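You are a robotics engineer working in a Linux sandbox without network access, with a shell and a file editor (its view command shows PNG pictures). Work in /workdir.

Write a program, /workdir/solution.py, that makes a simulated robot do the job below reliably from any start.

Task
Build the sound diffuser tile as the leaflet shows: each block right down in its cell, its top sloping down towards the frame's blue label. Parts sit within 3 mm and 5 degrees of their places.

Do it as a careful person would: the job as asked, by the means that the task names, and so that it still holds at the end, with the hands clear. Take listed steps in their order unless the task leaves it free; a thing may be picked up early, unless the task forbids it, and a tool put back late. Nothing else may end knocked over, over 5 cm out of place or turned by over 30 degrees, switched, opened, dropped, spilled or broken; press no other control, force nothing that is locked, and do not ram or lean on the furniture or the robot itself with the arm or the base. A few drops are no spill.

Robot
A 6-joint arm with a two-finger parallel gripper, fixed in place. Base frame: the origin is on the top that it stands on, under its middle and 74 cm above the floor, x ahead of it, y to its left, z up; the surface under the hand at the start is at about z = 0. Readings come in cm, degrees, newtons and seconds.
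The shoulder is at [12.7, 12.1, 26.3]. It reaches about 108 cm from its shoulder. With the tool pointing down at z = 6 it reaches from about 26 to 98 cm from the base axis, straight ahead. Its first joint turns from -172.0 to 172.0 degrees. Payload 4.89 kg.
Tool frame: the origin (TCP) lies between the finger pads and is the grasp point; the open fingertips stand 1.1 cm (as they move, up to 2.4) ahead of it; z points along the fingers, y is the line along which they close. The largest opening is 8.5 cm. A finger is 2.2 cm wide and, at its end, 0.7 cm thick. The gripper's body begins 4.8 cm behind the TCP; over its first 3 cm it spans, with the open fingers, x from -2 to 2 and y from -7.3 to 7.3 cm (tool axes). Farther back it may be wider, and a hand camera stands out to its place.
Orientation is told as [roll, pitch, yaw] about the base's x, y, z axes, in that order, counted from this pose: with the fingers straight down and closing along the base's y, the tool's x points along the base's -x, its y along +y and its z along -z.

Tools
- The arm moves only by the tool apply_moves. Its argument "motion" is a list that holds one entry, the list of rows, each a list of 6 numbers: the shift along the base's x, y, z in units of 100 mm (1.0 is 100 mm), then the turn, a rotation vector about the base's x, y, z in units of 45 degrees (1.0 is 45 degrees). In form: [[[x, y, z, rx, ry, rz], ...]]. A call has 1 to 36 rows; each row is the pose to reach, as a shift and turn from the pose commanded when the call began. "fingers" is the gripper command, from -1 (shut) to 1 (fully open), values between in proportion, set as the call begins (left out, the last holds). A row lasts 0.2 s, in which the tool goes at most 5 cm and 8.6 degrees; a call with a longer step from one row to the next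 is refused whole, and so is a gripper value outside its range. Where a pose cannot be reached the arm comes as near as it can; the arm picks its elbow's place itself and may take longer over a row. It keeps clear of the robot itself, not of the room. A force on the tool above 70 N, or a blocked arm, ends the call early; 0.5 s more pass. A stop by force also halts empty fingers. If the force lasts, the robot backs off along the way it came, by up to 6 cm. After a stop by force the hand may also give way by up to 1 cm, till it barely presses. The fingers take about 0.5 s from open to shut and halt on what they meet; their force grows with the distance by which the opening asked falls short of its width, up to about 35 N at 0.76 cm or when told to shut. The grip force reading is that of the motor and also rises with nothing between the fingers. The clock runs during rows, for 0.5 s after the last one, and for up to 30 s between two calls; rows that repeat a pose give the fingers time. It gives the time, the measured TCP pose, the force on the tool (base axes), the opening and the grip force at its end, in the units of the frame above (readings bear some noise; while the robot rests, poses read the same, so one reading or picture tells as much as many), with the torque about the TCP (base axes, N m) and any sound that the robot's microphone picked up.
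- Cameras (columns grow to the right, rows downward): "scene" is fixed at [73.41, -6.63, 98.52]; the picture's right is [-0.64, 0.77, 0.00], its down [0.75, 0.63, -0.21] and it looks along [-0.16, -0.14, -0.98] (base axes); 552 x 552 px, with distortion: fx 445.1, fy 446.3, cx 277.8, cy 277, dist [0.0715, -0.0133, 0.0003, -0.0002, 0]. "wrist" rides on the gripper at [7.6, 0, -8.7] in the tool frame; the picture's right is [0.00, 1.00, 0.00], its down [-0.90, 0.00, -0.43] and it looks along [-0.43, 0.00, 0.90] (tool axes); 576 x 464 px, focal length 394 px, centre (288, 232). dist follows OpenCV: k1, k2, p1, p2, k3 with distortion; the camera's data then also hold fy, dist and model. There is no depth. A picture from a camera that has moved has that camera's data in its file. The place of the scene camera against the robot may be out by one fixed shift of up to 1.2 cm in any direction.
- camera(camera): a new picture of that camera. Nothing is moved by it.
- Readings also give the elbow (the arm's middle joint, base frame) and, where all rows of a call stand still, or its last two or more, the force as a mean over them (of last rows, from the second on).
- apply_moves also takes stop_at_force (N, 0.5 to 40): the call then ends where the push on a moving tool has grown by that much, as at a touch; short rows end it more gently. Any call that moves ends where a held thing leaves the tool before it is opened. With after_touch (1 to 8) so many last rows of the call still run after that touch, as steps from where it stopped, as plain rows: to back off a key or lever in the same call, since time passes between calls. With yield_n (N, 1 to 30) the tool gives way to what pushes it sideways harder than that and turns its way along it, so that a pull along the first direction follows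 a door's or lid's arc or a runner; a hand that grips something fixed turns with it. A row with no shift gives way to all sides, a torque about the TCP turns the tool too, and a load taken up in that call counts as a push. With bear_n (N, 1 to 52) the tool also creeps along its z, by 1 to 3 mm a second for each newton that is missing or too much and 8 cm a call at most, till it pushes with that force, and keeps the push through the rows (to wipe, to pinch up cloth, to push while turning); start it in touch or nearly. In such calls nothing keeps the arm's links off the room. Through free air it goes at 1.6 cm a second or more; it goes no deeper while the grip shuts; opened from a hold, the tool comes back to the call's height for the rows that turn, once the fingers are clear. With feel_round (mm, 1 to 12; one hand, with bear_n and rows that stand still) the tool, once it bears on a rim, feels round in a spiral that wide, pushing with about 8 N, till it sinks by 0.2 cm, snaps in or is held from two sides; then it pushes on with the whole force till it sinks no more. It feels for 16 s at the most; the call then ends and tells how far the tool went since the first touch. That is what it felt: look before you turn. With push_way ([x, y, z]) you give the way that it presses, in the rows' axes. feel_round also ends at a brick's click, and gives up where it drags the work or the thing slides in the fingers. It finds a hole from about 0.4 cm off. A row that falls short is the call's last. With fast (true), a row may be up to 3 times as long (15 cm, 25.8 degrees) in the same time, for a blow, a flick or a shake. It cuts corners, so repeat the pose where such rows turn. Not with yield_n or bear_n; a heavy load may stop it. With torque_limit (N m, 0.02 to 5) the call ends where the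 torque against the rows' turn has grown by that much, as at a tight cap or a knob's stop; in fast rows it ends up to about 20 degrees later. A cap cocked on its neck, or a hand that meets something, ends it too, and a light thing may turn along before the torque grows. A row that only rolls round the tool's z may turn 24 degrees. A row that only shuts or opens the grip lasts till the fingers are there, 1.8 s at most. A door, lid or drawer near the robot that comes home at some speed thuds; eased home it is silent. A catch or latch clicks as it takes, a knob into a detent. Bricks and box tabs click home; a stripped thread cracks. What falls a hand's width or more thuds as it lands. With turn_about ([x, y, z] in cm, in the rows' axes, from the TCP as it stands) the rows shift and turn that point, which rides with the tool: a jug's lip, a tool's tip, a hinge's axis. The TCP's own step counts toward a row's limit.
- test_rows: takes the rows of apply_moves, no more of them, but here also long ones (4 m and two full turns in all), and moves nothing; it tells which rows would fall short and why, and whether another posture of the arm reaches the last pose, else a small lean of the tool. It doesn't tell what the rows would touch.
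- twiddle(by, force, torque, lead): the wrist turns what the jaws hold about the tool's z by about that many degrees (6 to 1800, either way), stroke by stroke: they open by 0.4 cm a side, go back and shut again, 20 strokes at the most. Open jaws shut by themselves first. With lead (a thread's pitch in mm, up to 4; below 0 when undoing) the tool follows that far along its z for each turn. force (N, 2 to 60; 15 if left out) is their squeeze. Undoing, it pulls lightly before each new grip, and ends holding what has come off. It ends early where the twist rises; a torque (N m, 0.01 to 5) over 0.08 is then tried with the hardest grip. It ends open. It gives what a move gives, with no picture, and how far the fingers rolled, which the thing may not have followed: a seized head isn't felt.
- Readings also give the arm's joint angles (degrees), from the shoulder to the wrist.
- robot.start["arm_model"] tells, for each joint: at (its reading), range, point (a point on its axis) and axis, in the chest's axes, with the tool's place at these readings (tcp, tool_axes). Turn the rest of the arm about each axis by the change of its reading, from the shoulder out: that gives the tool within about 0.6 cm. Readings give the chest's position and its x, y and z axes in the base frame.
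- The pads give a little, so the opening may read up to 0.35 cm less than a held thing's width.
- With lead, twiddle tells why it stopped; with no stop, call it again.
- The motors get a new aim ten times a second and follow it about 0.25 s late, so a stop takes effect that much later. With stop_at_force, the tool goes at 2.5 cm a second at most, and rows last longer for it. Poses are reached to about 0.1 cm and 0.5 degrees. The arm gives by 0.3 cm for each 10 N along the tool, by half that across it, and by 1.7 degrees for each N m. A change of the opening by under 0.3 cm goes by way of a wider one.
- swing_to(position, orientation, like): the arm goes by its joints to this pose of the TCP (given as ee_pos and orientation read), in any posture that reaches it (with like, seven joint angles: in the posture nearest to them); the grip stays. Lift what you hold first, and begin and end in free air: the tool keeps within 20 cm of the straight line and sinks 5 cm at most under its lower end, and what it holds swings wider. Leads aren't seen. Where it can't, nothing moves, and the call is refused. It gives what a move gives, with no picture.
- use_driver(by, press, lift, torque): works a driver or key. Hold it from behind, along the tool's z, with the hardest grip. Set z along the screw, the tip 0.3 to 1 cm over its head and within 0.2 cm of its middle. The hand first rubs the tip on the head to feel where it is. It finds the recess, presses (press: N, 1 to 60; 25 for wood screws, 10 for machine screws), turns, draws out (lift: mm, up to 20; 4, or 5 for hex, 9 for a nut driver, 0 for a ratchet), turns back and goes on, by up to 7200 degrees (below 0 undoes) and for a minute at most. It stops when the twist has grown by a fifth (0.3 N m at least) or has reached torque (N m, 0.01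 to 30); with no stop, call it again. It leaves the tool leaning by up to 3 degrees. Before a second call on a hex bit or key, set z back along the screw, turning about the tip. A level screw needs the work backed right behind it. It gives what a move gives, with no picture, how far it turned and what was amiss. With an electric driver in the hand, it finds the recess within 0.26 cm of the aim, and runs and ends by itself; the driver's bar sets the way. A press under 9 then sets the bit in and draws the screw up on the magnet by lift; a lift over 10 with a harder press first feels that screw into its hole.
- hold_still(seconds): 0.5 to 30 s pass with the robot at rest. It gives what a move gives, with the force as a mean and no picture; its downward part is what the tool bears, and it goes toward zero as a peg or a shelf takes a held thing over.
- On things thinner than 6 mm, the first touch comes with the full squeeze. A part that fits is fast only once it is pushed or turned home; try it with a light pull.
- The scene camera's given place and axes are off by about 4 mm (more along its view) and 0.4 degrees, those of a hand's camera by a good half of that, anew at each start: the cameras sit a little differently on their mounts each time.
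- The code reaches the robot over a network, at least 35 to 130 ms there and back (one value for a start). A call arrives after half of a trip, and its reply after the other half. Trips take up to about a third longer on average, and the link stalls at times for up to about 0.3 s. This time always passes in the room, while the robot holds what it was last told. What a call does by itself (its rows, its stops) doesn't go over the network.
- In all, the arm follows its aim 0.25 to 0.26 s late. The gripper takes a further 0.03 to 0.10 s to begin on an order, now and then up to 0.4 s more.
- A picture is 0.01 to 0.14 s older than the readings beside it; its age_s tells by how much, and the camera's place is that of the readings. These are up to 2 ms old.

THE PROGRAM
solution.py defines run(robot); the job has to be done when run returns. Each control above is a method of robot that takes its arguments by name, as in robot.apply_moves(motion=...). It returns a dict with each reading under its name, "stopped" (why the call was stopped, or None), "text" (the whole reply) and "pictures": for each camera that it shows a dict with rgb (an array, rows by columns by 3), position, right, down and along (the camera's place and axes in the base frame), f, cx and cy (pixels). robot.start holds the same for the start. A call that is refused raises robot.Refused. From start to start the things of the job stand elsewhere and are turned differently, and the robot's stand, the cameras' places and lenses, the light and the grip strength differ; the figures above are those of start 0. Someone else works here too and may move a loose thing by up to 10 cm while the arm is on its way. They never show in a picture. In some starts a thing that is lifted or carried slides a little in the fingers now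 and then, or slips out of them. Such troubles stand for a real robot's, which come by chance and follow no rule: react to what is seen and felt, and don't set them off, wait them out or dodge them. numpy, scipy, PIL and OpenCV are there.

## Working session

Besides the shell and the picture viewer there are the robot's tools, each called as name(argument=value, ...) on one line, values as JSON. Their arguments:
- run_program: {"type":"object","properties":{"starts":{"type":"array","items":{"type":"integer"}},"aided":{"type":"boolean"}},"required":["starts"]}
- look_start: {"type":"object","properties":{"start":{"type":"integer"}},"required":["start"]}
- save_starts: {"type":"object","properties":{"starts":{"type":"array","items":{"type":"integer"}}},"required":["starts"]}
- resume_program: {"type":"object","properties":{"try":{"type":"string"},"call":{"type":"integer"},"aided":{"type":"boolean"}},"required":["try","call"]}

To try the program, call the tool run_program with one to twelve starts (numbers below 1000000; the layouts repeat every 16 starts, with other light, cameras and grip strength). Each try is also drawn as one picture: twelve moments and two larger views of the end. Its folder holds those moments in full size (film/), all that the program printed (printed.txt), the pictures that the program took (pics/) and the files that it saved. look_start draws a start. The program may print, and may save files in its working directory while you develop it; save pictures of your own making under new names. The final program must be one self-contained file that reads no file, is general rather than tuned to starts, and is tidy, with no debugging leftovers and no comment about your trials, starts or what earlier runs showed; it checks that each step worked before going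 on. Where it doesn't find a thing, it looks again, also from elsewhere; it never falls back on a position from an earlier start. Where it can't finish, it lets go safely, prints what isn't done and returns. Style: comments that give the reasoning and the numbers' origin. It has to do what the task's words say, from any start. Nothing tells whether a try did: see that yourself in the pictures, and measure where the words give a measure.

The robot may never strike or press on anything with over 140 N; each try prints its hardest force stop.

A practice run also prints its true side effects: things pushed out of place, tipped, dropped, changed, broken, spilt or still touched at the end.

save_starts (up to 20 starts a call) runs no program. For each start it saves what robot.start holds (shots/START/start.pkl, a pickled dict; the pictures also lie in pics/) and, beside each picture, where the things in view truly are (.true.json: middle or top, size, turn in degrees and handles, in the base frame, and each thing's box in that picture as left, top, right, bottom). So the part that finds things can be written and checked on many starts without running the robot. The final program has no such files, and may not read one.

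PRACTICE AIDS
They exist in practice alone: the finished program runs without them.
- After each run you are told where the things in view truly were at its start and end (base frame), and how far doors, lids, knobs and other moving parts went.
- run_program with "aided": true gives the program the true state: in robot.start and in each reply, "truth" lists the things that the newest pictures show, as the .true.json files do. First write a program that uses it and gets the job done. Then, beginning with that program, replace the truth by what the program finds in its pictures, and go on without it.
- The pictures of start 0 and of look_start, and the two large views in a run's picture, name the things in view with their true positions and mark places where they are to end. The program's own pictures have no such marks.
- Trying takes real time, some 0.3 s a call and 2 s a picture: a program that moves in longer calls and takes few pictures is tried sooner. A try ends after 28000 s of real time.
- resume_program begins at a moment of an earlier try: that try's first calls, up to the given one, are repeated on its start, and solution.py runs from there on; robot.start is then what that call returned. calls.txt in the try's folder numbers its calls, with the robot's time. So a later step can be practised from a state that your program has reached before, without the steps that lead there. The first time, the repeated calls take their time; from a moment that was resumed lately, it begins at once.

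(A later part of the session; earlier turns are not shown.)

```bash
cd /workdir; cat runs/011_start3/log.txt | cut -c1-330 | head -70; for s in 5 6 14; do echo == $s; grep -E "SETBACK|pull|bearings|leaflet|no fit|down|cameras" runs/011_start$s/log.txt | cut -c1-250; tail -1 runs/011_start$s/log.txt; done
```

```text
7s t=5 bearings 0 0.61 True
24s t=21 frame 0.88 [-0.14 -0.16] 0.55
24s t=21 cameras [-0.03 -0.22 -0.34 -0.1  -0.5   0.18] [-0.37  0.1   0.14 -0.3   0.06 -0.04]
31s t=29 leaflet 0.72 [  4.34 -64.41] 135.95 wyrt-rtwtyw-
42s t=38 SETBACK the arm was stopped on its way None
59s t=52 frame 0.66 [-0.21 -0.02] 1.13
71s t=52 survey False [('r', 32.3, -80.9, 5.6, -38, True), ('r', -6.7, -44.9, 5.6, 108, True), ('t', 42.5, -65.6, 3.1, 1, True), ('t', 24.0, -31.8, 3.1, -51, True), ('t', 3.9, -35.0, 3.1, 57, True), ('y', 32.7, -41.4, 1.8, -112, True), ('y', 10.3, -30.5, 1.8, 104, True), ('w', 31.9, -71.9, 4.3, 38, True), ('w', 27.3, -65.9, 4.3,
105s t=87 frame 0.70 [-0.27 -0.07] 0.92
128s t=87 survey True [('r', 32.3, -80.9, 5.6, -38, True), ('r', -6.7, -44.8, 5.6, 107, True), ('t', 42.4, -65.6, 3.1, 1, True), ('t', 4.0, -34.9, 3.1, 58, True), ('t', 24.1, -31.8, 3.1, -50, True), ('y', 32.8, -41.4, 1.8, -111, True), ('y', 10.4, -30.5, 1.8, 103, True), ('w', 31.8, -71.8, 4.3, 37, True), ('w', 27.3, -65.9, 4.3,
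152s t=118 examine yellow 0.90 0.10 1.25
158s t=124 before closing 0.70 0.01
168s t=132 SETBACK the arm was stopped on its way stopped in row 7: the held thing left the tool; the commanded pose is now the measured one
191s t=153 frame 0.77 [-0.5   0.23] 0.61
195s t=153 survey True [('r', -6.6, -44.8, 5.6, 108, True), ('r', 32.3, -80.9, 5.6, -38, True), ('t', 24.1, -31.8, 3.1, -52, True), ('t', 42.4, -65.7, 3.1, 1, True), ('t', 4.1, -34.9, 3.1, 58, True), ('y', 27.0, -45.6, 1.8, -21, True), ('y', 10.5, -30.5, 1.8, 104, True), ('w', 27.3, -65.8, 4.3, 134, True), ('w', 31.9, -71.9, 4.3
204s t=163 examine yellow 0.80 3.42 179.81
210s t=169 examine yellow 0.90 0.07 0.94
216s t=174 before closing 0.84 0.02
226s t=182 hold 0.93 [ 0.04  0.04 -0.04] 1.15
226s t=182 frame 0.80 [0.05 0.09] 0.15
232s t=188   push {} 0.02
232s t=188 in (0, 1) 1.31 0.02 [-0.65  1.5   8.52]
236s t=192 frame 0.89 [-0.01 -0.02] 0.06
236s t=192 seat 0.85 [-0.    0.01  0.13] 0.54
243s t=199 examine yellow 0.78 0.27 0.49
248s t=204 before closing 0.67 0.14
262s t=214 hold 0.72 [-0.07  0.07  0.19] 0.57
264s t=216 down 1.42
264s t=216 SETBACK the block didn't reach the bench stopped in row 5: the force on the tool changed by as much as was asked; the commanded pose now lies on the row's line, as far along as the tool got
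283s t=229 frame 0.84 [-0.26  0.19] 0.69
286s t=229 survey True [('r', -6.7, -44.8, 5.6, 107, True), ('r', 32.2, -80.8, 5.6, -38, True), ('t', 42.3, -65.6, 3.1, -88, True), ('t', 4.0, -34.9, 3.1, 58, True), ('t', 24.0, -31.7, 3.1, 39, True), ('w', 27.3, -65.8, 4.3, 134, True), ('w', 31.8, -71.9, 4.3, 37, True), ('w', -10.1, -27.3, 4.3, 17, True)]
289s t=229 hold 0.76 [-0.19 -0.01  0.65] 6.29
297s t=238 hold 0.74 [-0.03 -0.02  0.03] 0.50
299s t=240 down 0.97
299s t=240 SETBACK the block didn't reach the bench stopped in row 7: the force on the tool changed by as much as was asked; the commanded pose now lies on the row's line, as far along as the tool got
322s t=254 frame 0.81 [-0.23  0.16] 1.22
334s t=254 survey True [('r', 32.3, -80.9, 5.6, -38, True), ('r', -6.6, -44.8, 5.6, 108, True), ('t', 42.3, -65.6, 3.1, 2, True), ('t', 24.1, -31.8, 3.1, -51, True), ('t', 4.1, -34.9, 3.1, 58, True), ('w', 31.8, -71.9, 4.3, 36, True), ('w', 27.3, -65.9, 4.3, 133, True), ('w', 79.9, -75.6, 2.2, 45, False)]
345s t=254 hold 0.75 [-0.03 -0.03  0.07] 0.76
350s t=270 SETBACK the arm was stopped on its way stopped in row 14: the held thing left the tool; the commanded pose is now the measured one
366s t=283 frame 0.79 [0.13 0.3 ] 0.27
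372s t=283 survey False [('r', 32.2, -80.9, 5.6, -38, True), ('r', -6.7, -44.8, 5.6, 106, True), ('t', 42.3, -65.7, 3.1, 0, True), ('t', 3.9, -34.9, 3.1, 58, True), ('w', 31.8, -71.9, 4.3, 37, True), ('w', 27.3, -65.9, 4.3, 133, True), ('w', -10.2, -27.3, 4.3, 17, True)]
388s t=300 frame 0.80 [0.15 0.22] 0.03
397s t=300 survey False [('r', -6.7, -44.8, 5.6, 109, True), ('r', 32.2, -80.9, 5.6, -38, True), ('t', 42.3, -65.6, 3.1, 1, True), ('t', 3.8, -35.1, 3.1, 148, True), ('t', 23.9, -31.6, 3.1, -51, True), ('w', 31.8, -71.9, 4.3, 37, True), ('w', 27.2, -65.9, 4.3, 133, True), ('w', -10.1, -27.3, 4.3, 17, True)]
415s t=320 frame 0.76 [-0.01  0.13] 1.30
428s t=320 survey False [('r', -6.7, -44.8, 5.6, 109, True), ('r', 32.2, -80.8, 5.6, -38, True), ('t', 42.3, -65.6, 3.1, 0, True), ('t', 3.9, -34.9, 3.1, 58, True), ('t', 24.0, -31.6, 3.1, -52, True), ('w', 31.8, -71.8, 4.3, 37, True), ('w', 27.2, -65.8, 4.3, 134, True), ('w', -10.1, -27.2, 4.3, 17, True)]
428s t=320 SETBACK no yellow block can be gripped None
460s t=351 frame 0.76 [-0.13  0.01] 0.44
471s t=351 survey False [('r', 32.3, -80.8, 5.6, -38, True), ('r', -6.7, -44.8, 5.6, 108, True), ('t', 42.4, -65.6, 3.1, 1, True), ('t', 24.2, -31.7, 3.1, 40, True), ('t', 4.0, -34.9, 3.1, 58, True), ('y', 4.0, -21.1, 1.8, -170, True), ('w', 31.8, -71.8, 4.3, -55, True), ('w', 27.4, -65.9, 4.3, 133, True)]
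493s t=372 frame 0.79 [-0.18  0.  ] 0.56
498s t=372 survey True [('r', 32.3, -80.8, 5.6, -38, True), ('r', -6.7, -44.8, 5.6, 108, True), ('t', 42.3, -65.6, 3.1, 0, True), ('t', 3.9, -34.9, 3.1, 58, True), ('t', 24.1, -31.8, 3.1, -51, True), ('y', 4.0, -21.1, 1.8, -170, True), ('w', 31.8, -71.9, 4.3, 36, True), ('w', 27.3, -65.9, 4.3, 133, True), ('w', -10.1, -27.3, 4.3
499s t=372 SETBACK there is no clear way None
518s t=390 frame 0.84 [-0.16  0.16] 0.96
522s t=390 survey True [('r', 32.2, -80.8, 5.6, -38, True), ('r', -6.7, -44.8, 5.6, 107, True), ('t', 42.3, -65.6, 3.1, 1, True), ('t', 24.0, -31.6, 3.1, -50, True), ('t', 3.9, -34.9, 3.1, 58, True), ('y', 3.8, -21.1, 1.8, -168, True), ('w', 31.8, -71.8, 4.3, 37, True), ('w', 27.2, -65.8, 4.3, 133, True), ('w', 44.7, -20.4, 4.3,
530s t=399 examine teal 0.93 0.03 0.55
536s t=404 before closing 0.88 0.03
547s t=412 hold 0.97 [-0.01  0.01  0.01] 0.53
551s t=414 down 1.07
551s t=414 SETBACK the block didn't reach the bench stopped in row 8: the force on the tool changed by as much as was asked; the commanded pose now lies on the row's line, as far along as the tool got
578s t=430 frame 0.76 [-0.41 -0.14] 1.38
590s t=430 survey False [('r', -6.6, -44.9, 5.6, 108, True), ('r', 32.2, -80.9, 5.6, -38, True), ('t', 42.3, -65.6, 3.1, 1, True), ('w', 31.7, -71.8, 4.3, -55, True), ('w', 27.2, -65.8, 4.3, 133, True), ('t', 24.1, -31.8, 3.1, -51, True), ('w', 51.4, -25.9, 0.7, 57, False)]
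620s t=457 frame 0.75 [-0.41 -0.02] 0.99
653s t=457 survey False [('r', -6.7, -44.8, 5.6, 108, True), ('r', 32.2, -80.9, 5.6, -38, True), ('t', 42.3, -65.6, 3.1, 1, True), ('t', 24.1, -31.8, 3.1, -51, True), ('w', 31.7, -71.8, 4.3, 36, True), ('w', 27.2, -65.8, 4.3, 133, True), ('w', 50.1, -26.1, 4.3, 129, True)]
697s t=501 frame 0.76 [-0.31 -0.09] 0.46
748s t=501 survey False [('r', -6.7, -44.8, 5.6, 108, True), ('r', 32.2, -80.9, 5.6, -38, True), ('t', 42.3, -65.6, 3.1, 1, True), ('t', 24.1, -31.8, 3.1, -51, True), ('w', 31.8, -71.9, 4.3, 36, True), ('w', 27.3, -65.9, 4.3, 134, True), ('w', 51.3, -27.4, 2.2, 135, False)]
774s t=501 hold 0.72 [-0.16  0.    0.49] 2.00
785s t=540 hold 0.87 [-0.15  0.    0.68] 1.44
787s t=543 down 0.07
790s t=546 SETBACK no yellow block can be gripped None
807s t=565 frame 0.70 [0.14 0.2 ] 2.05
811s t=565 survey True [('r', 32.3, -81.0, 5.6, -38, True), ('r', -6.7, -44.9, 5.6, 107, True), ('t', 42.4, -65.7, 3.1, 0, True), ('t', 35.7, -36.3, 3.1, -140, True), ('t', 24.1, -31.9, 3.1, 37, True), ('y', 3.4, -21.2, 1.8, -80, True), ('w', 31.9, -71.9, 4.3, 37, True), ('w', 27.3, -66.0, 4.3, 133, True), ('w', -10.1, -27.2, 4.
812s t=565 SETBACK no yellow block can be gripped None
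== 5
5s t=4 bearings 0 0.79 True
22s t=19 cameras [-0.25 -0.03 -0.02 -0.02  0.13 -0.05] [-0.63  0.16  0.88 -0.14  0.08  0.04]
29s t=27 leaflet 0.71 [ 57.64 -47.79] 179.95 wyrt-rtwtyw-
47s t=37 pull 3.90 0.00
175s t=142 no fit 0.15 [[-53.76  39.71 100.15 139.56  90.01  32.93]]
185s t=150 down -0.03
487s t=408 seat 0.85 [-0.03 -0.03 -0.1 ] 0.52
== 6
5s t=4 bearings 0 0.76 True
23s t=21 cameras [ 0.08  0.05 -0.31 -0.18 -0.02 -0.13] [ 0.65 -0.27 -0.67 -0.13  0.12 -0.27]
31s t=28 leaflet 0.73 [ 68.76 -47.46] 179.86 wyrt-rtwtyw-
58s t=48 pull 0.90 8.00
157s t=126 no fit 0.10 [[ -42.73   49.27   80.49  129.64   90.09 -159.97]]
170s t=133 down -0.13
590s t=448 SETBACK the arm was stopped on its way stopped in row 7: the held thing left the tool; the commanded pose is now the measured one
672s t=528 down 0.01
704s t=558 seat 0.83 [ 0.   -0.03 -0.  ] 0.19
== 14
5s t=3 bearings 0 0.78 True
23s t=19 cameras [ 0.    0.05  0.12 -0.1  -0.22  0.13] [ 0.31 -0.13 -0.83  0.18 -0.02 -0.26]
30s t=26 leaflet 0.73 [42.74 62.57] -89.58 wyrt-rtwtyw-
359s t=295 down -0.02
457s t=374 down 0.05
502s t=409 seat 0.88 [ 0.01 -0.03  0.02] 0.27
```

View /workdir/runs/011_start3/film.png

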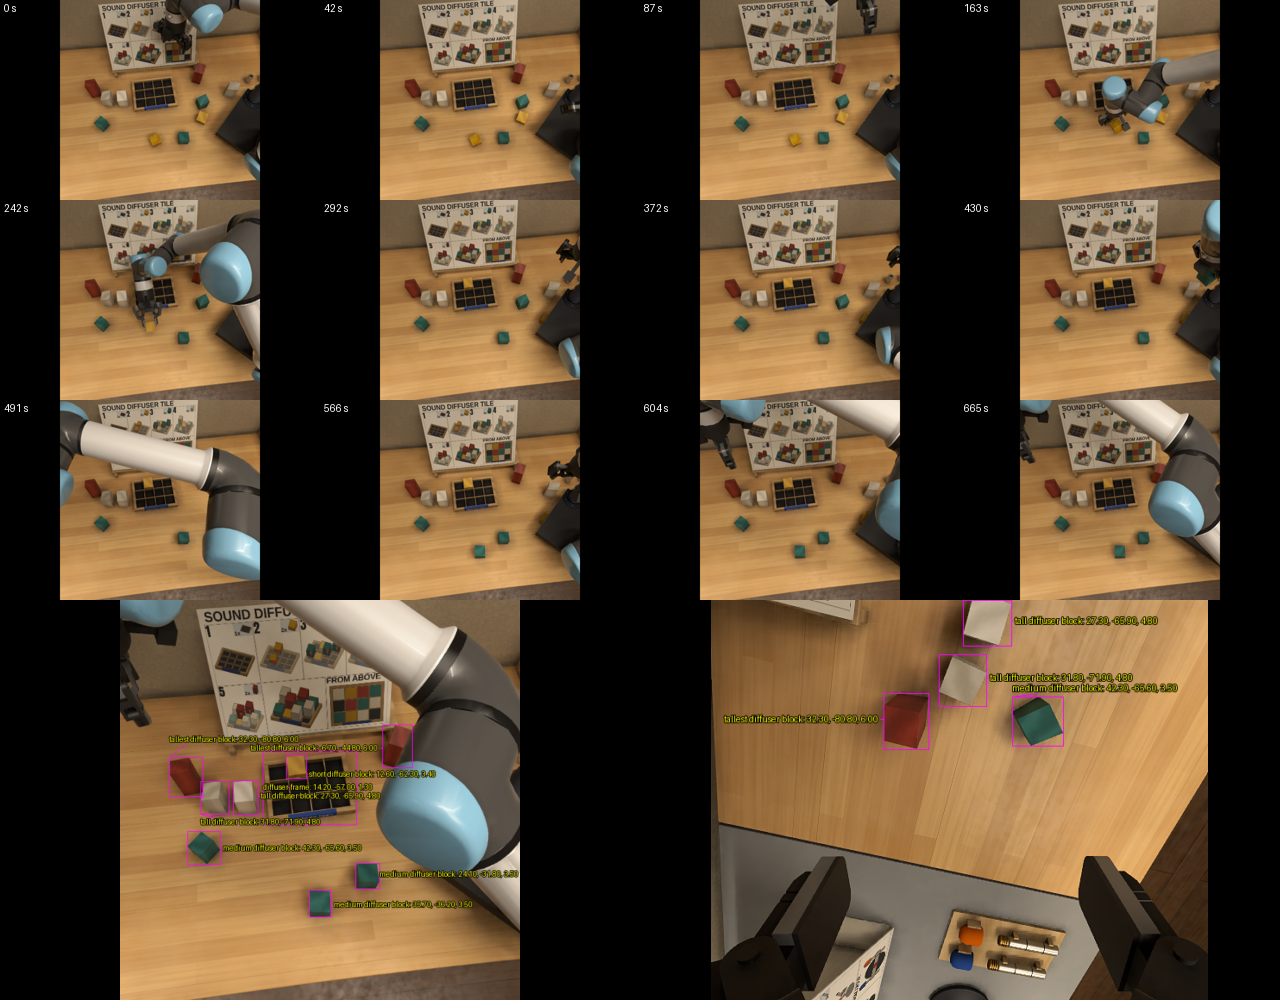

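```bash
cd /workdir && ls && wc -l src/*.py && cat mk.sh && cat dbg.py && cat ed.py && cat src/a_geometry.py src/b_robot.py
```

```text
dbg.py
dev.py
dry.py
ed.py
exp1.py
exp_common.py
geo0.py
kin0.py
lib0.py
mk.sh
mont.py
pics
runs
shots
solution.py
src
start0
t1.py
t10.py
t11.py
t12.py
t13.py
t2.py
t3.py
t4.py
t5.py
t6.py
t7.py
t8.py
t9.py
v
  231 src/a_geometry.py
  120 src/b_robot.py
  420 src/c_vision.py
   47 src/d_arm.py
  282 src/e_plan.py
  346 src/f_job.py
 1446 total
#!/bin/bash
# usage: mk.sh [extra files]  -> solution.py
cd /workdir; cat src/[a-y]_*.py "$@" > solution.py


import time as _t
np.set_printoptions(precision=2, suppress=True, linewidth=250, legacy='1.25')
_T0 = _t.time(); _ARM = []
def note(*a):
    with open('log.txt', 'a') as f:
        print(f"{_t.time()-_T0:.0f}s t={_ARM[-1].reply['time'] if _ARM else 0:.0f}", *[f"{x:.2f}" if isinstance(x, (float, np.floating)) else x for x in a], file=f)
_init = Arm.__init__
def _i(self, robot): _init(self, robot); _ARM.append(self)
Arm.__init__ = _i
def sub(p,*pairs):
    p='/workdir/src/'+p; s=open(p).read()
    for a,b in pairs:
        assert a in s,(p,a); s=s.replace(a,b)
    open(p,'w').write(s)
"""Builds the sound diffuser tile that the leaflet shows.

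The robot finds the leaflet, reads its map, finds the frame and the blocks, and pulls the frame
clear of the leaflet's riser if the hand has no room there. Then it sets the blocks in, in the
leaflet's order (short to tall, which also leaves the fingers room above the neighbours).
Lengths are in cm, angles in degrees, forces in N; a pose is a 4 x 4 matrix in the base frame.
"""
import itertools
from collections import namedtuple
from functools import lru_cache

import cv2
import numpy as np
from scipy.spatial.transform import Rotation

# ---------------------------------------------------------------------------------------------
# Sizes of the things, measured in close pictures of the hand camera.

# A block's origin is the middle of its foot; its top slopes down towards its own -y.
HEIGHT = {"yellow": 3.65, "teal": 6.15, "white": 8.65, "red": 11.15}  # at the top's middle
SIDE = 4.46
RISE = 0.87  # from the top's middle to its high edge

# The frame's origin is the middle of its underside; its label lies on its own -y wall.
COLUMNS, ROWS = 4, 3
PITCH, CELL, WALL = 4.87, 4.62, 1.16
RIM, DIVIDER, FLOOR = 2.6, 2.52, 1.1  # heights of the outer wall, the dividers and the cells' floor
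FRAME_X, FRAME_Y = 10.78, 8.35  # half of its length and width
LABEL_X, LABEL_WIDTH = 5.95, 0.9

# The leaflet's origin is on the bench under the middle of the sheet's lower edge; y runs back.
SHEET_FOOT, SHEET_LEAN = 7.2, np.radians(60)
MAP_MIDDLE, MAP_PITCH = (12.6, 6.3), 3.0  # the "from above" map, along and up the sheet

UP = np.array([0.0, 0.0, 1.0])
RANDOM = np.random.default_rng(0)


class Setback(Exception):
    """A step did not work; the robot looks again and plans anew."""


# ---------------------------------------------------------------------------------------------
# Geometry. Every solid is convex and has eight corners in the order of box().

FACES = np.array([(0, 3, 2, 1), (4, 5, 6, 7), (0, 1, 5, 4), (1, 2, 6, 5), (2, 3, 7, 6), (3, 0, 4, 7)])
EDGES = np.array([(0, 1), (1, 2), (2, 3), (3, 0), (4, 5), (5, 6), (6, 7), (7, 4),
                  (0, 4), (1, 5), (2, 6), (3, 7)])
# +1 where a face runs along an edge, -1 where it runs against it.
FACE_EDGES = np.array([[((a, b) in ring) - ((b, a) in ring) for a, b in EDGES]
                       for ring in (list(zip(face, np.roll(face, -1))) for face in FACES)])


def pose(shift=(0, 0, 0), turn=(0, 0, 0)):
    """One pose or many, from shifts and rotation vectors."""
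    shift, turn = np.broadcast_arrays(np.asarray(shift, float), np.asarray(turn, float))
    result = np.zeros(shift.shape[:-1] + (4, 4))
    turns = Rotation.from_rotvec(turn.reshape(-1, 3).copy(), degrees=True).as_matrix()
    result[..., :3, :3] = turns.reshape(shift.shape[:-1] + (3, 3))
    result[..., :3, 3] = shift
    result[..., 3, 3] = 1
    return result


def pose_of_axes(position, x, y, z):
    result = pose(position)
    result[:3, :3] = Rotation.from_matrix(np.column_stack([x, y, z])).as_matrix()
    return result


def flat_pose(x, y, yaw):
    x, y, yaw = np.broadcast_arrays(x, y, yaw)
    return pose(np.stack([x, y, 0 * x], -1), yaw[..., None] * UP)


def inverse(where):
    return np.linalg.inv(where)


def put(where, points):
    """Points given in a pose's own axes, in the base frame."""
    return np.asarray(points) @ np.swapaxes(where[..., :3, :3], -1, -2) + where[..., None, :3, 3]


def turn_of(where):
    return Rotation.from_matrix(where[..., :3, :3]).as_rotvec(degrees=True)


def yaw_of(where):
    return np.degrees(np.arctan2(where[1, 0], where[0, 0]))


def angle_between(a, b):
    return np.linalg.norm(turn_of(a @ inverse(b)))


def gap_between(a, b):
    return np.linalg.norm(a[:3, 3] - b[:3, 3])


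def raised(where, height):
    return pose(np.multiply.outer(height, UP)) @ where


def varied(where, change, pivot):
    """The pose after a change (shift, turn) that is told in the axes of the pose `pivot`."""
    return pivot @ pose(change[..., :3], change[..., 3:]) @ inverse(pivot) @ where


def wrapped(angle):
    return (angle + 180) % 360 - 180


def unit(vectors):
    return vectors / np.maximum(np.linalg.norm(vectors, axis=-1, keepdims=True), 1e-9)


def lattice(*axes):
    return np.stack(np.meshgrid(*axes, indexing="ij"), -1).reshape(-1, len(axes))


def box(x, y, z):
    ring = ((x[0], y[0]), (x[1], y[0]), (x[1], y[1]), (x[0], y[1]))
    return np.array([(a, b, c) for c in z for a, b in ring], float)


def planes(solid):
    """Outward normals and offsets of a solid's faces."""
    corner = solid[FACES]
    normals = unit(np.cross(corner[:, 2] - corner[:, 0], corner[:, 3] - corner[:, 1]))
    return normals, (normals * corner[:, 0]).sum(1)


def distance_to(solid, points):
    """Below zero inside the solid; outside it never more than the true distance."""
    normals, offsets = planes(solid)
    return (points @ normals.T - offsets).max(-1)


def hides(solid, points, eye, margin):
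    """Which points' lines of sight pass through the solid, grown by the margin."""
    normals, offsets = planes(solid)
    a, b = points @ normals.T - offsets - margin, eye @ normals.T - offsets - margin
    crossing = a / np.where(a == b, 1e-9, a - b)
    enters = np.where(a > 0, np.where(b > 0, 2, crossing), 0).max(1)
    leaves = np.where((a <= 0) & (b > 0), crossing, 1).min(1)
    return enters < leaves


def skin(solid, spacing):
    """Points spread over a solid's faces."""
    points = []
    for a, b, c, d in solid[FACES]:
        s, t = (np.linspace(0, 1, int(np.linalg.norm(side) / spacing) + 2) for side in (b - a, d - a))
        s, t = lattice(s, t).T[..., None]
        points.append((a * (1 - s) + b * s) * (1 - t) + (d * (1 - s) + c * s) * t)
    return np.unique(np.concatenate(points).round(3), axis=0)


def along_lines(starts, ends, spacing=0.4, end_gap=0.4):
    """Points on straight edges, short of their corners, each with its edge's direction."""
    points, directions = [], []
    for a, b in zip(starts, ends):
        length = np.linalg.norm(b - a)
        steps = np.linspace(end_gap, length - end_gap, int((length - 2 * end_gap) / spacing) + 2)
        points.append(a + steps[:, None] * unit(b - a))
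        directions.append(np.tile(unit(b - a), (len(steps), 1)))
    return np.concatenate(points), np.concatenate(directions)


# ---------------------------------------------------------------------------------------------
# The things.

@lru_cache
def block_shape(kind):
    shape = box((-SIDE / 2, SIDE / 2), (-SIDE / 2, SIDE / 2), (0, HEIGHT[kind]))
    shape[4:, 2] += RISE * np.sign(shape[4:, 1])
    return shape


@lru_cache
def resting_poses(kind):
    """The block lying on each of its faces with its middle over the origin; upright comes first."""
    shape, poses = block_shape(kind), []
    for normal in planes(shape)[0]:
        lying = pose(turn=Rotation.align_vectors([-UP], [normal])[0].as_rotvec(degrees=True))
        corners = put(lying, shape)
        poses.append(pose(-np.r_[corners.mean(0)[:2], corners[:, 2].min()]) @ lying)
    return poses


def cell_pose(cell):
    """Where a block belongs in the frame. Cells are (row, column) as on the leaflet's map."""
    row, column = cell
    return pose(((column - (COLUMNS - 1) / 2) * PITCH, ((ROWS - 1) / 2 - row) * PITCH, FLOOR))


def on_sheet(along, up):
    return np.array([along, up * np.cos(SHEET_LEAN), SHEET_FOOT + up * np.sin(SHEET_LEAN)])


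def on_map(cell):
    x, y = cell_pose(cell)[:2, 3] * MAP_PITCH / PITCH + MAP_MIDDLE
    return x, y


CELLS = list(itertools.product(range(ROWS), range(COLUMNS)))
FRAME_SHAPE = box((-FRAME_X, FRAME_X), (-FRAME_Y, FRAME_Y), (0, RIM))
# The riser juts 1.2 cm out from under the 42 x 30 cm sheet, which may stand 2 degrees askew on it
# (0.8 cm at its ends). The wall is about 19 cm behind the sheet's foot.
RISER_SHAPE = box((-22.5, 22.5), (-2.0, 20), (0, SHEET_FOOT))
SHEET_SHAPE = box((-21, 21), (0, 20), (SHEET_FOOT, on_sheet(0, 30.5)[2]))
SHEET_SHAPE[4:6, 1] = on_sheet(0, 30.5)[1]
WALL_SHAPE = box((-200, 200), (17, 60), (0, 200))


class Block:
    def __init__(self, kind, where):
        self.kind, self.pose = kind, where

    @property
    def solid(self):
        return put(self.pose, block_shape(self.kind))

    @property
    def middle(self):
        return self.solid.mean(0)

    @property
    def upright(self):
        return self.pose[2, 2] > np.cos(np.radians(3)) and self.pose[2, 3] < 0.3


# ---------------------------------------------------------------------------------------------
# The robot's shape and kinematics. Link lengths are those of robot.start["arm_model"].

SHOULDER = np.array([6.0, 0.0, 26.3])
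UPPER_ARM, FOREARM, WRIST_LINK, TOOL_LENGTH = 42.5, 39.2, 10.0, 24.2
UPPER_ARM_ASIDE, FOREARM_ASIDE, WRIST_ASIDE = 13.8, 0.7, 13.4  # from the first joint's axis
# The joints' ranges, less a few degrees. The elbow stays bent and the wrist off its singularities.
JOINT_LOW = np.array([-165, -90, 14, -60, 20, -171])
JOINT_HIGH = np.array([165, 108, 161, 268, 160, 171])
# The robot's own stand, as the scene camera shows it: a plate with a post on one corner.
PLATE = box((-13.3, 14.3), (-22, 12.5), (0, 10.1))
POST, POST_RADIUS = np.array([-9.5, -17.3]), 2.6

TOOL_DOWN = np.diag([-1.0, 1.0, -1.0, 1.0])
CAMERA_ON_TOOL = pose((7.57, 0, -8.655), (0, -25.5, 0)) @ pose(turn=(0, 0, 90))
FULL_OPENING = 8.5


def fingertip(opening):
    """How far the tips stand ahead of the TCP: each finger swings on a link of 5.75 cm."""
    return np.sqrt(5.75 ** 2 - (opening / 2 - 0.57) ** 2) - 3.3


def finger_solids(opening):
    """Pad, knuckle and linkage of both fingers, in the tool's axes."""
    tip, inner = fingertip(opening), opening / 2
    pad = box((-1.1, 1.1), (inner, inner + 0.8), (tip - 3.8, tip))
    pad[2:4, 1] += 0.7
    knuckle = box((-1.5, 1.5), (inner, inner + 3.1), (tip - 5.6, tip - 3.6))
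    knuckle[6:8, 1] -= 1.4
    linkage = box((-2, 2), (0, max(inner + 3.1, 6.6)), (-9.5, tip - 5.6))
    linkage[4:6, 2] = -6.3
    return [put(pose(turn=(0, 0, turn)), part) for part in (pad, knuckle, linkage) for turn in (0, 180)]


@lru_cache
def hand_points(opening):
    """Points on the fingers, the gripper's body, the camera and its bracket."""
    rest = [box((-3.8, 3.8), (-4.2, 4.2), (-14, -6.3)), box((3.8, 7.5), (-1.5, 1.5), (-14, -9)),
            put(CAMERA_ON_TOOL, box((-2.4, 2.4), (-2.4, 2.4), (-2.8, 0.5)))]
    return np.concatenate([skin(solid, 1.0) for solid in finger_solids(opening)]
                          + [skin(solid, 1.6) for solid in rest])


def arm_shape(tools):
    """Joint angles (NaN beyond reach) for many tool poses, and balls that fill the arm's links."""
    x, z = tools[:, :3, 0], tools[:, :3, 2]
    wrist = tools[:, :3, 3] - TOOL_LENGTH * z - SHOULDER

    def dot(a, b):
        return (a * b).sum(-1, keepdims=True)

    with np.errstate(invalid="ignore"):
        swing = (np.arctan2(wrist[:, 1:2], wrist[:, :1])
                 - np.arcsin(WRIST_ASIDE / np.linalg.norm(wrist[:, :2], axis=1, keepdims=True)))
        ahead = np.hstack([np.cos(swing), np.sin(swing), 0 * swing])
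        left = np.cross(UP, ahead)
        pitch = np.arctan2(-dot(z, ahead), -z[:, 2:])
        link = ahead * np.cos(pitch) - UP * np.sin(pitch)
        reach = wrist - WRIST_LINK * link - WRIST_ASIDE * left
        bend = np.arccos((dot(reach, reach) - UPPER_ARM ** 2 - FOREARM ** 2) / (2 * UPPER_ARM * FOREARM))
    lean = (np.arctan2(dot(reach, ahead), reach[:, 2:])
            - np.arctan2(FOREARM * np.sin(bend), UPPER_ARM + FOREARM * np.cos(bend)))
    roll = np.arctan2(dot(np.cross(x, link), z), -dot(link, x))
    joints = np.degrees(np.hstack([swing, lean, bend, lean + bend - pitch,
                                   np.arccos(dot(z, left).clip(-1, 1)), roll]))

    elbow = UPPER_ARM * (ahead * np.sin(lean) + UP * np.cos(lean))
    links = ((UPPER_ARM_ASIDE * left, elbow + UPPER_ARM_ASIDE * left, 6.5, 9),
             (elbow + FOREARM_ASIDE * left, reach + FOREARM_ASIDE * left, 4.8, 11),
             (reach - 1.0 * left, reach + WRIST_ASIDE * left, 5.2, 4),
             (wrist - WRIST_LINK * link, wrist, 5.2, 3),
             (wrist - 2.0 * z, wrist + 10 * z, 5.0, 4))
    balls = np.concatenate([a[:, None] + np.linspace(0, 1, count)[:, None] * (b - a)[:, None]
                            for a, b, _, count in links], axis=1)
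    radii = np.concatenate([[radius] * count for _, _, radius, count in links])
    return joints, balls + SHOULDER, radii


def tools_at(joints):
    """The tool's poses at rows of joint angles."""
    swing, lean, bend, wrist, side, roll = np.radians(joints).T[..., None]
    ahead = np.hstack([np.cos(swing), np.sin(swing), 0 * swing])
    left = np.cross(UP, ahead)

    def tipped(angle):
        return ahead * np.sin(angle) + UP * np.cos(angle)

    link = tipped(lean + bend - wrist + np.pi / 2)
    z = np.cross(left, link) * np.sin(side) + left * np.cos(side)
    x = np.cross(link, z) * np.sin(roll) - link * np.cos(roll)
    tools = pose(SHOULDER + UPPER_ARM * tipped(lean) + FOREARM * tipped(lean + bend) + WRIST_LINK * link
                 + WRIST_ASIDE * left + TOOL_LENGTH * z)
    tools[:, :3, :3] = np.stack([x, np.cross(z, x), z], -1)
    return tools


def reachable(tools, spare=0):
    joints = arm_shape(tools)[0]
    return ((joints > JOINT_LOW + spare) & (joints < JOINT_HIGH - spare)).all(1)


def straight(start, end, step=3.0):
    """Poses along the straight way, without its start; a row may go 5 cm and 8.6 degrees."""
    count = int(max(gap_between(start, end) / step, angle_between(start, end) / 8)) + 1
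    shares = np.linspace(0, 1, count + 1)[1:, None]
    path = pose(turn=shares * turn_of(end @ inverse(start))) @ start
    path[:, :3, 3] = start[:3, 3] + shares * (end - start)[:3, 3]
    return path


def by_joints(start, end):
    """The way on which all joints turn evenly. It never winds one past its limit."""
    first, last = arm_shape(np.array([start, end]))[0]
    fine = tools_at(np.linspace(first, last, 800))
    rows = np.maximum(np.linalg.norm(np.diff(fine[:, :3, 3], axis=0), axis=1) / 3.5,
                      np.linalg.norm(turn_of(fine[1:] @ inverse(fine[:-1])), axis=1) / 7.5).cumsum()
    return fine[1 + np.searchsorted(rows, np.linspace(0, rows[-1], int(rows[-1]) + 2)[1:]).clip(0, 798)]
```

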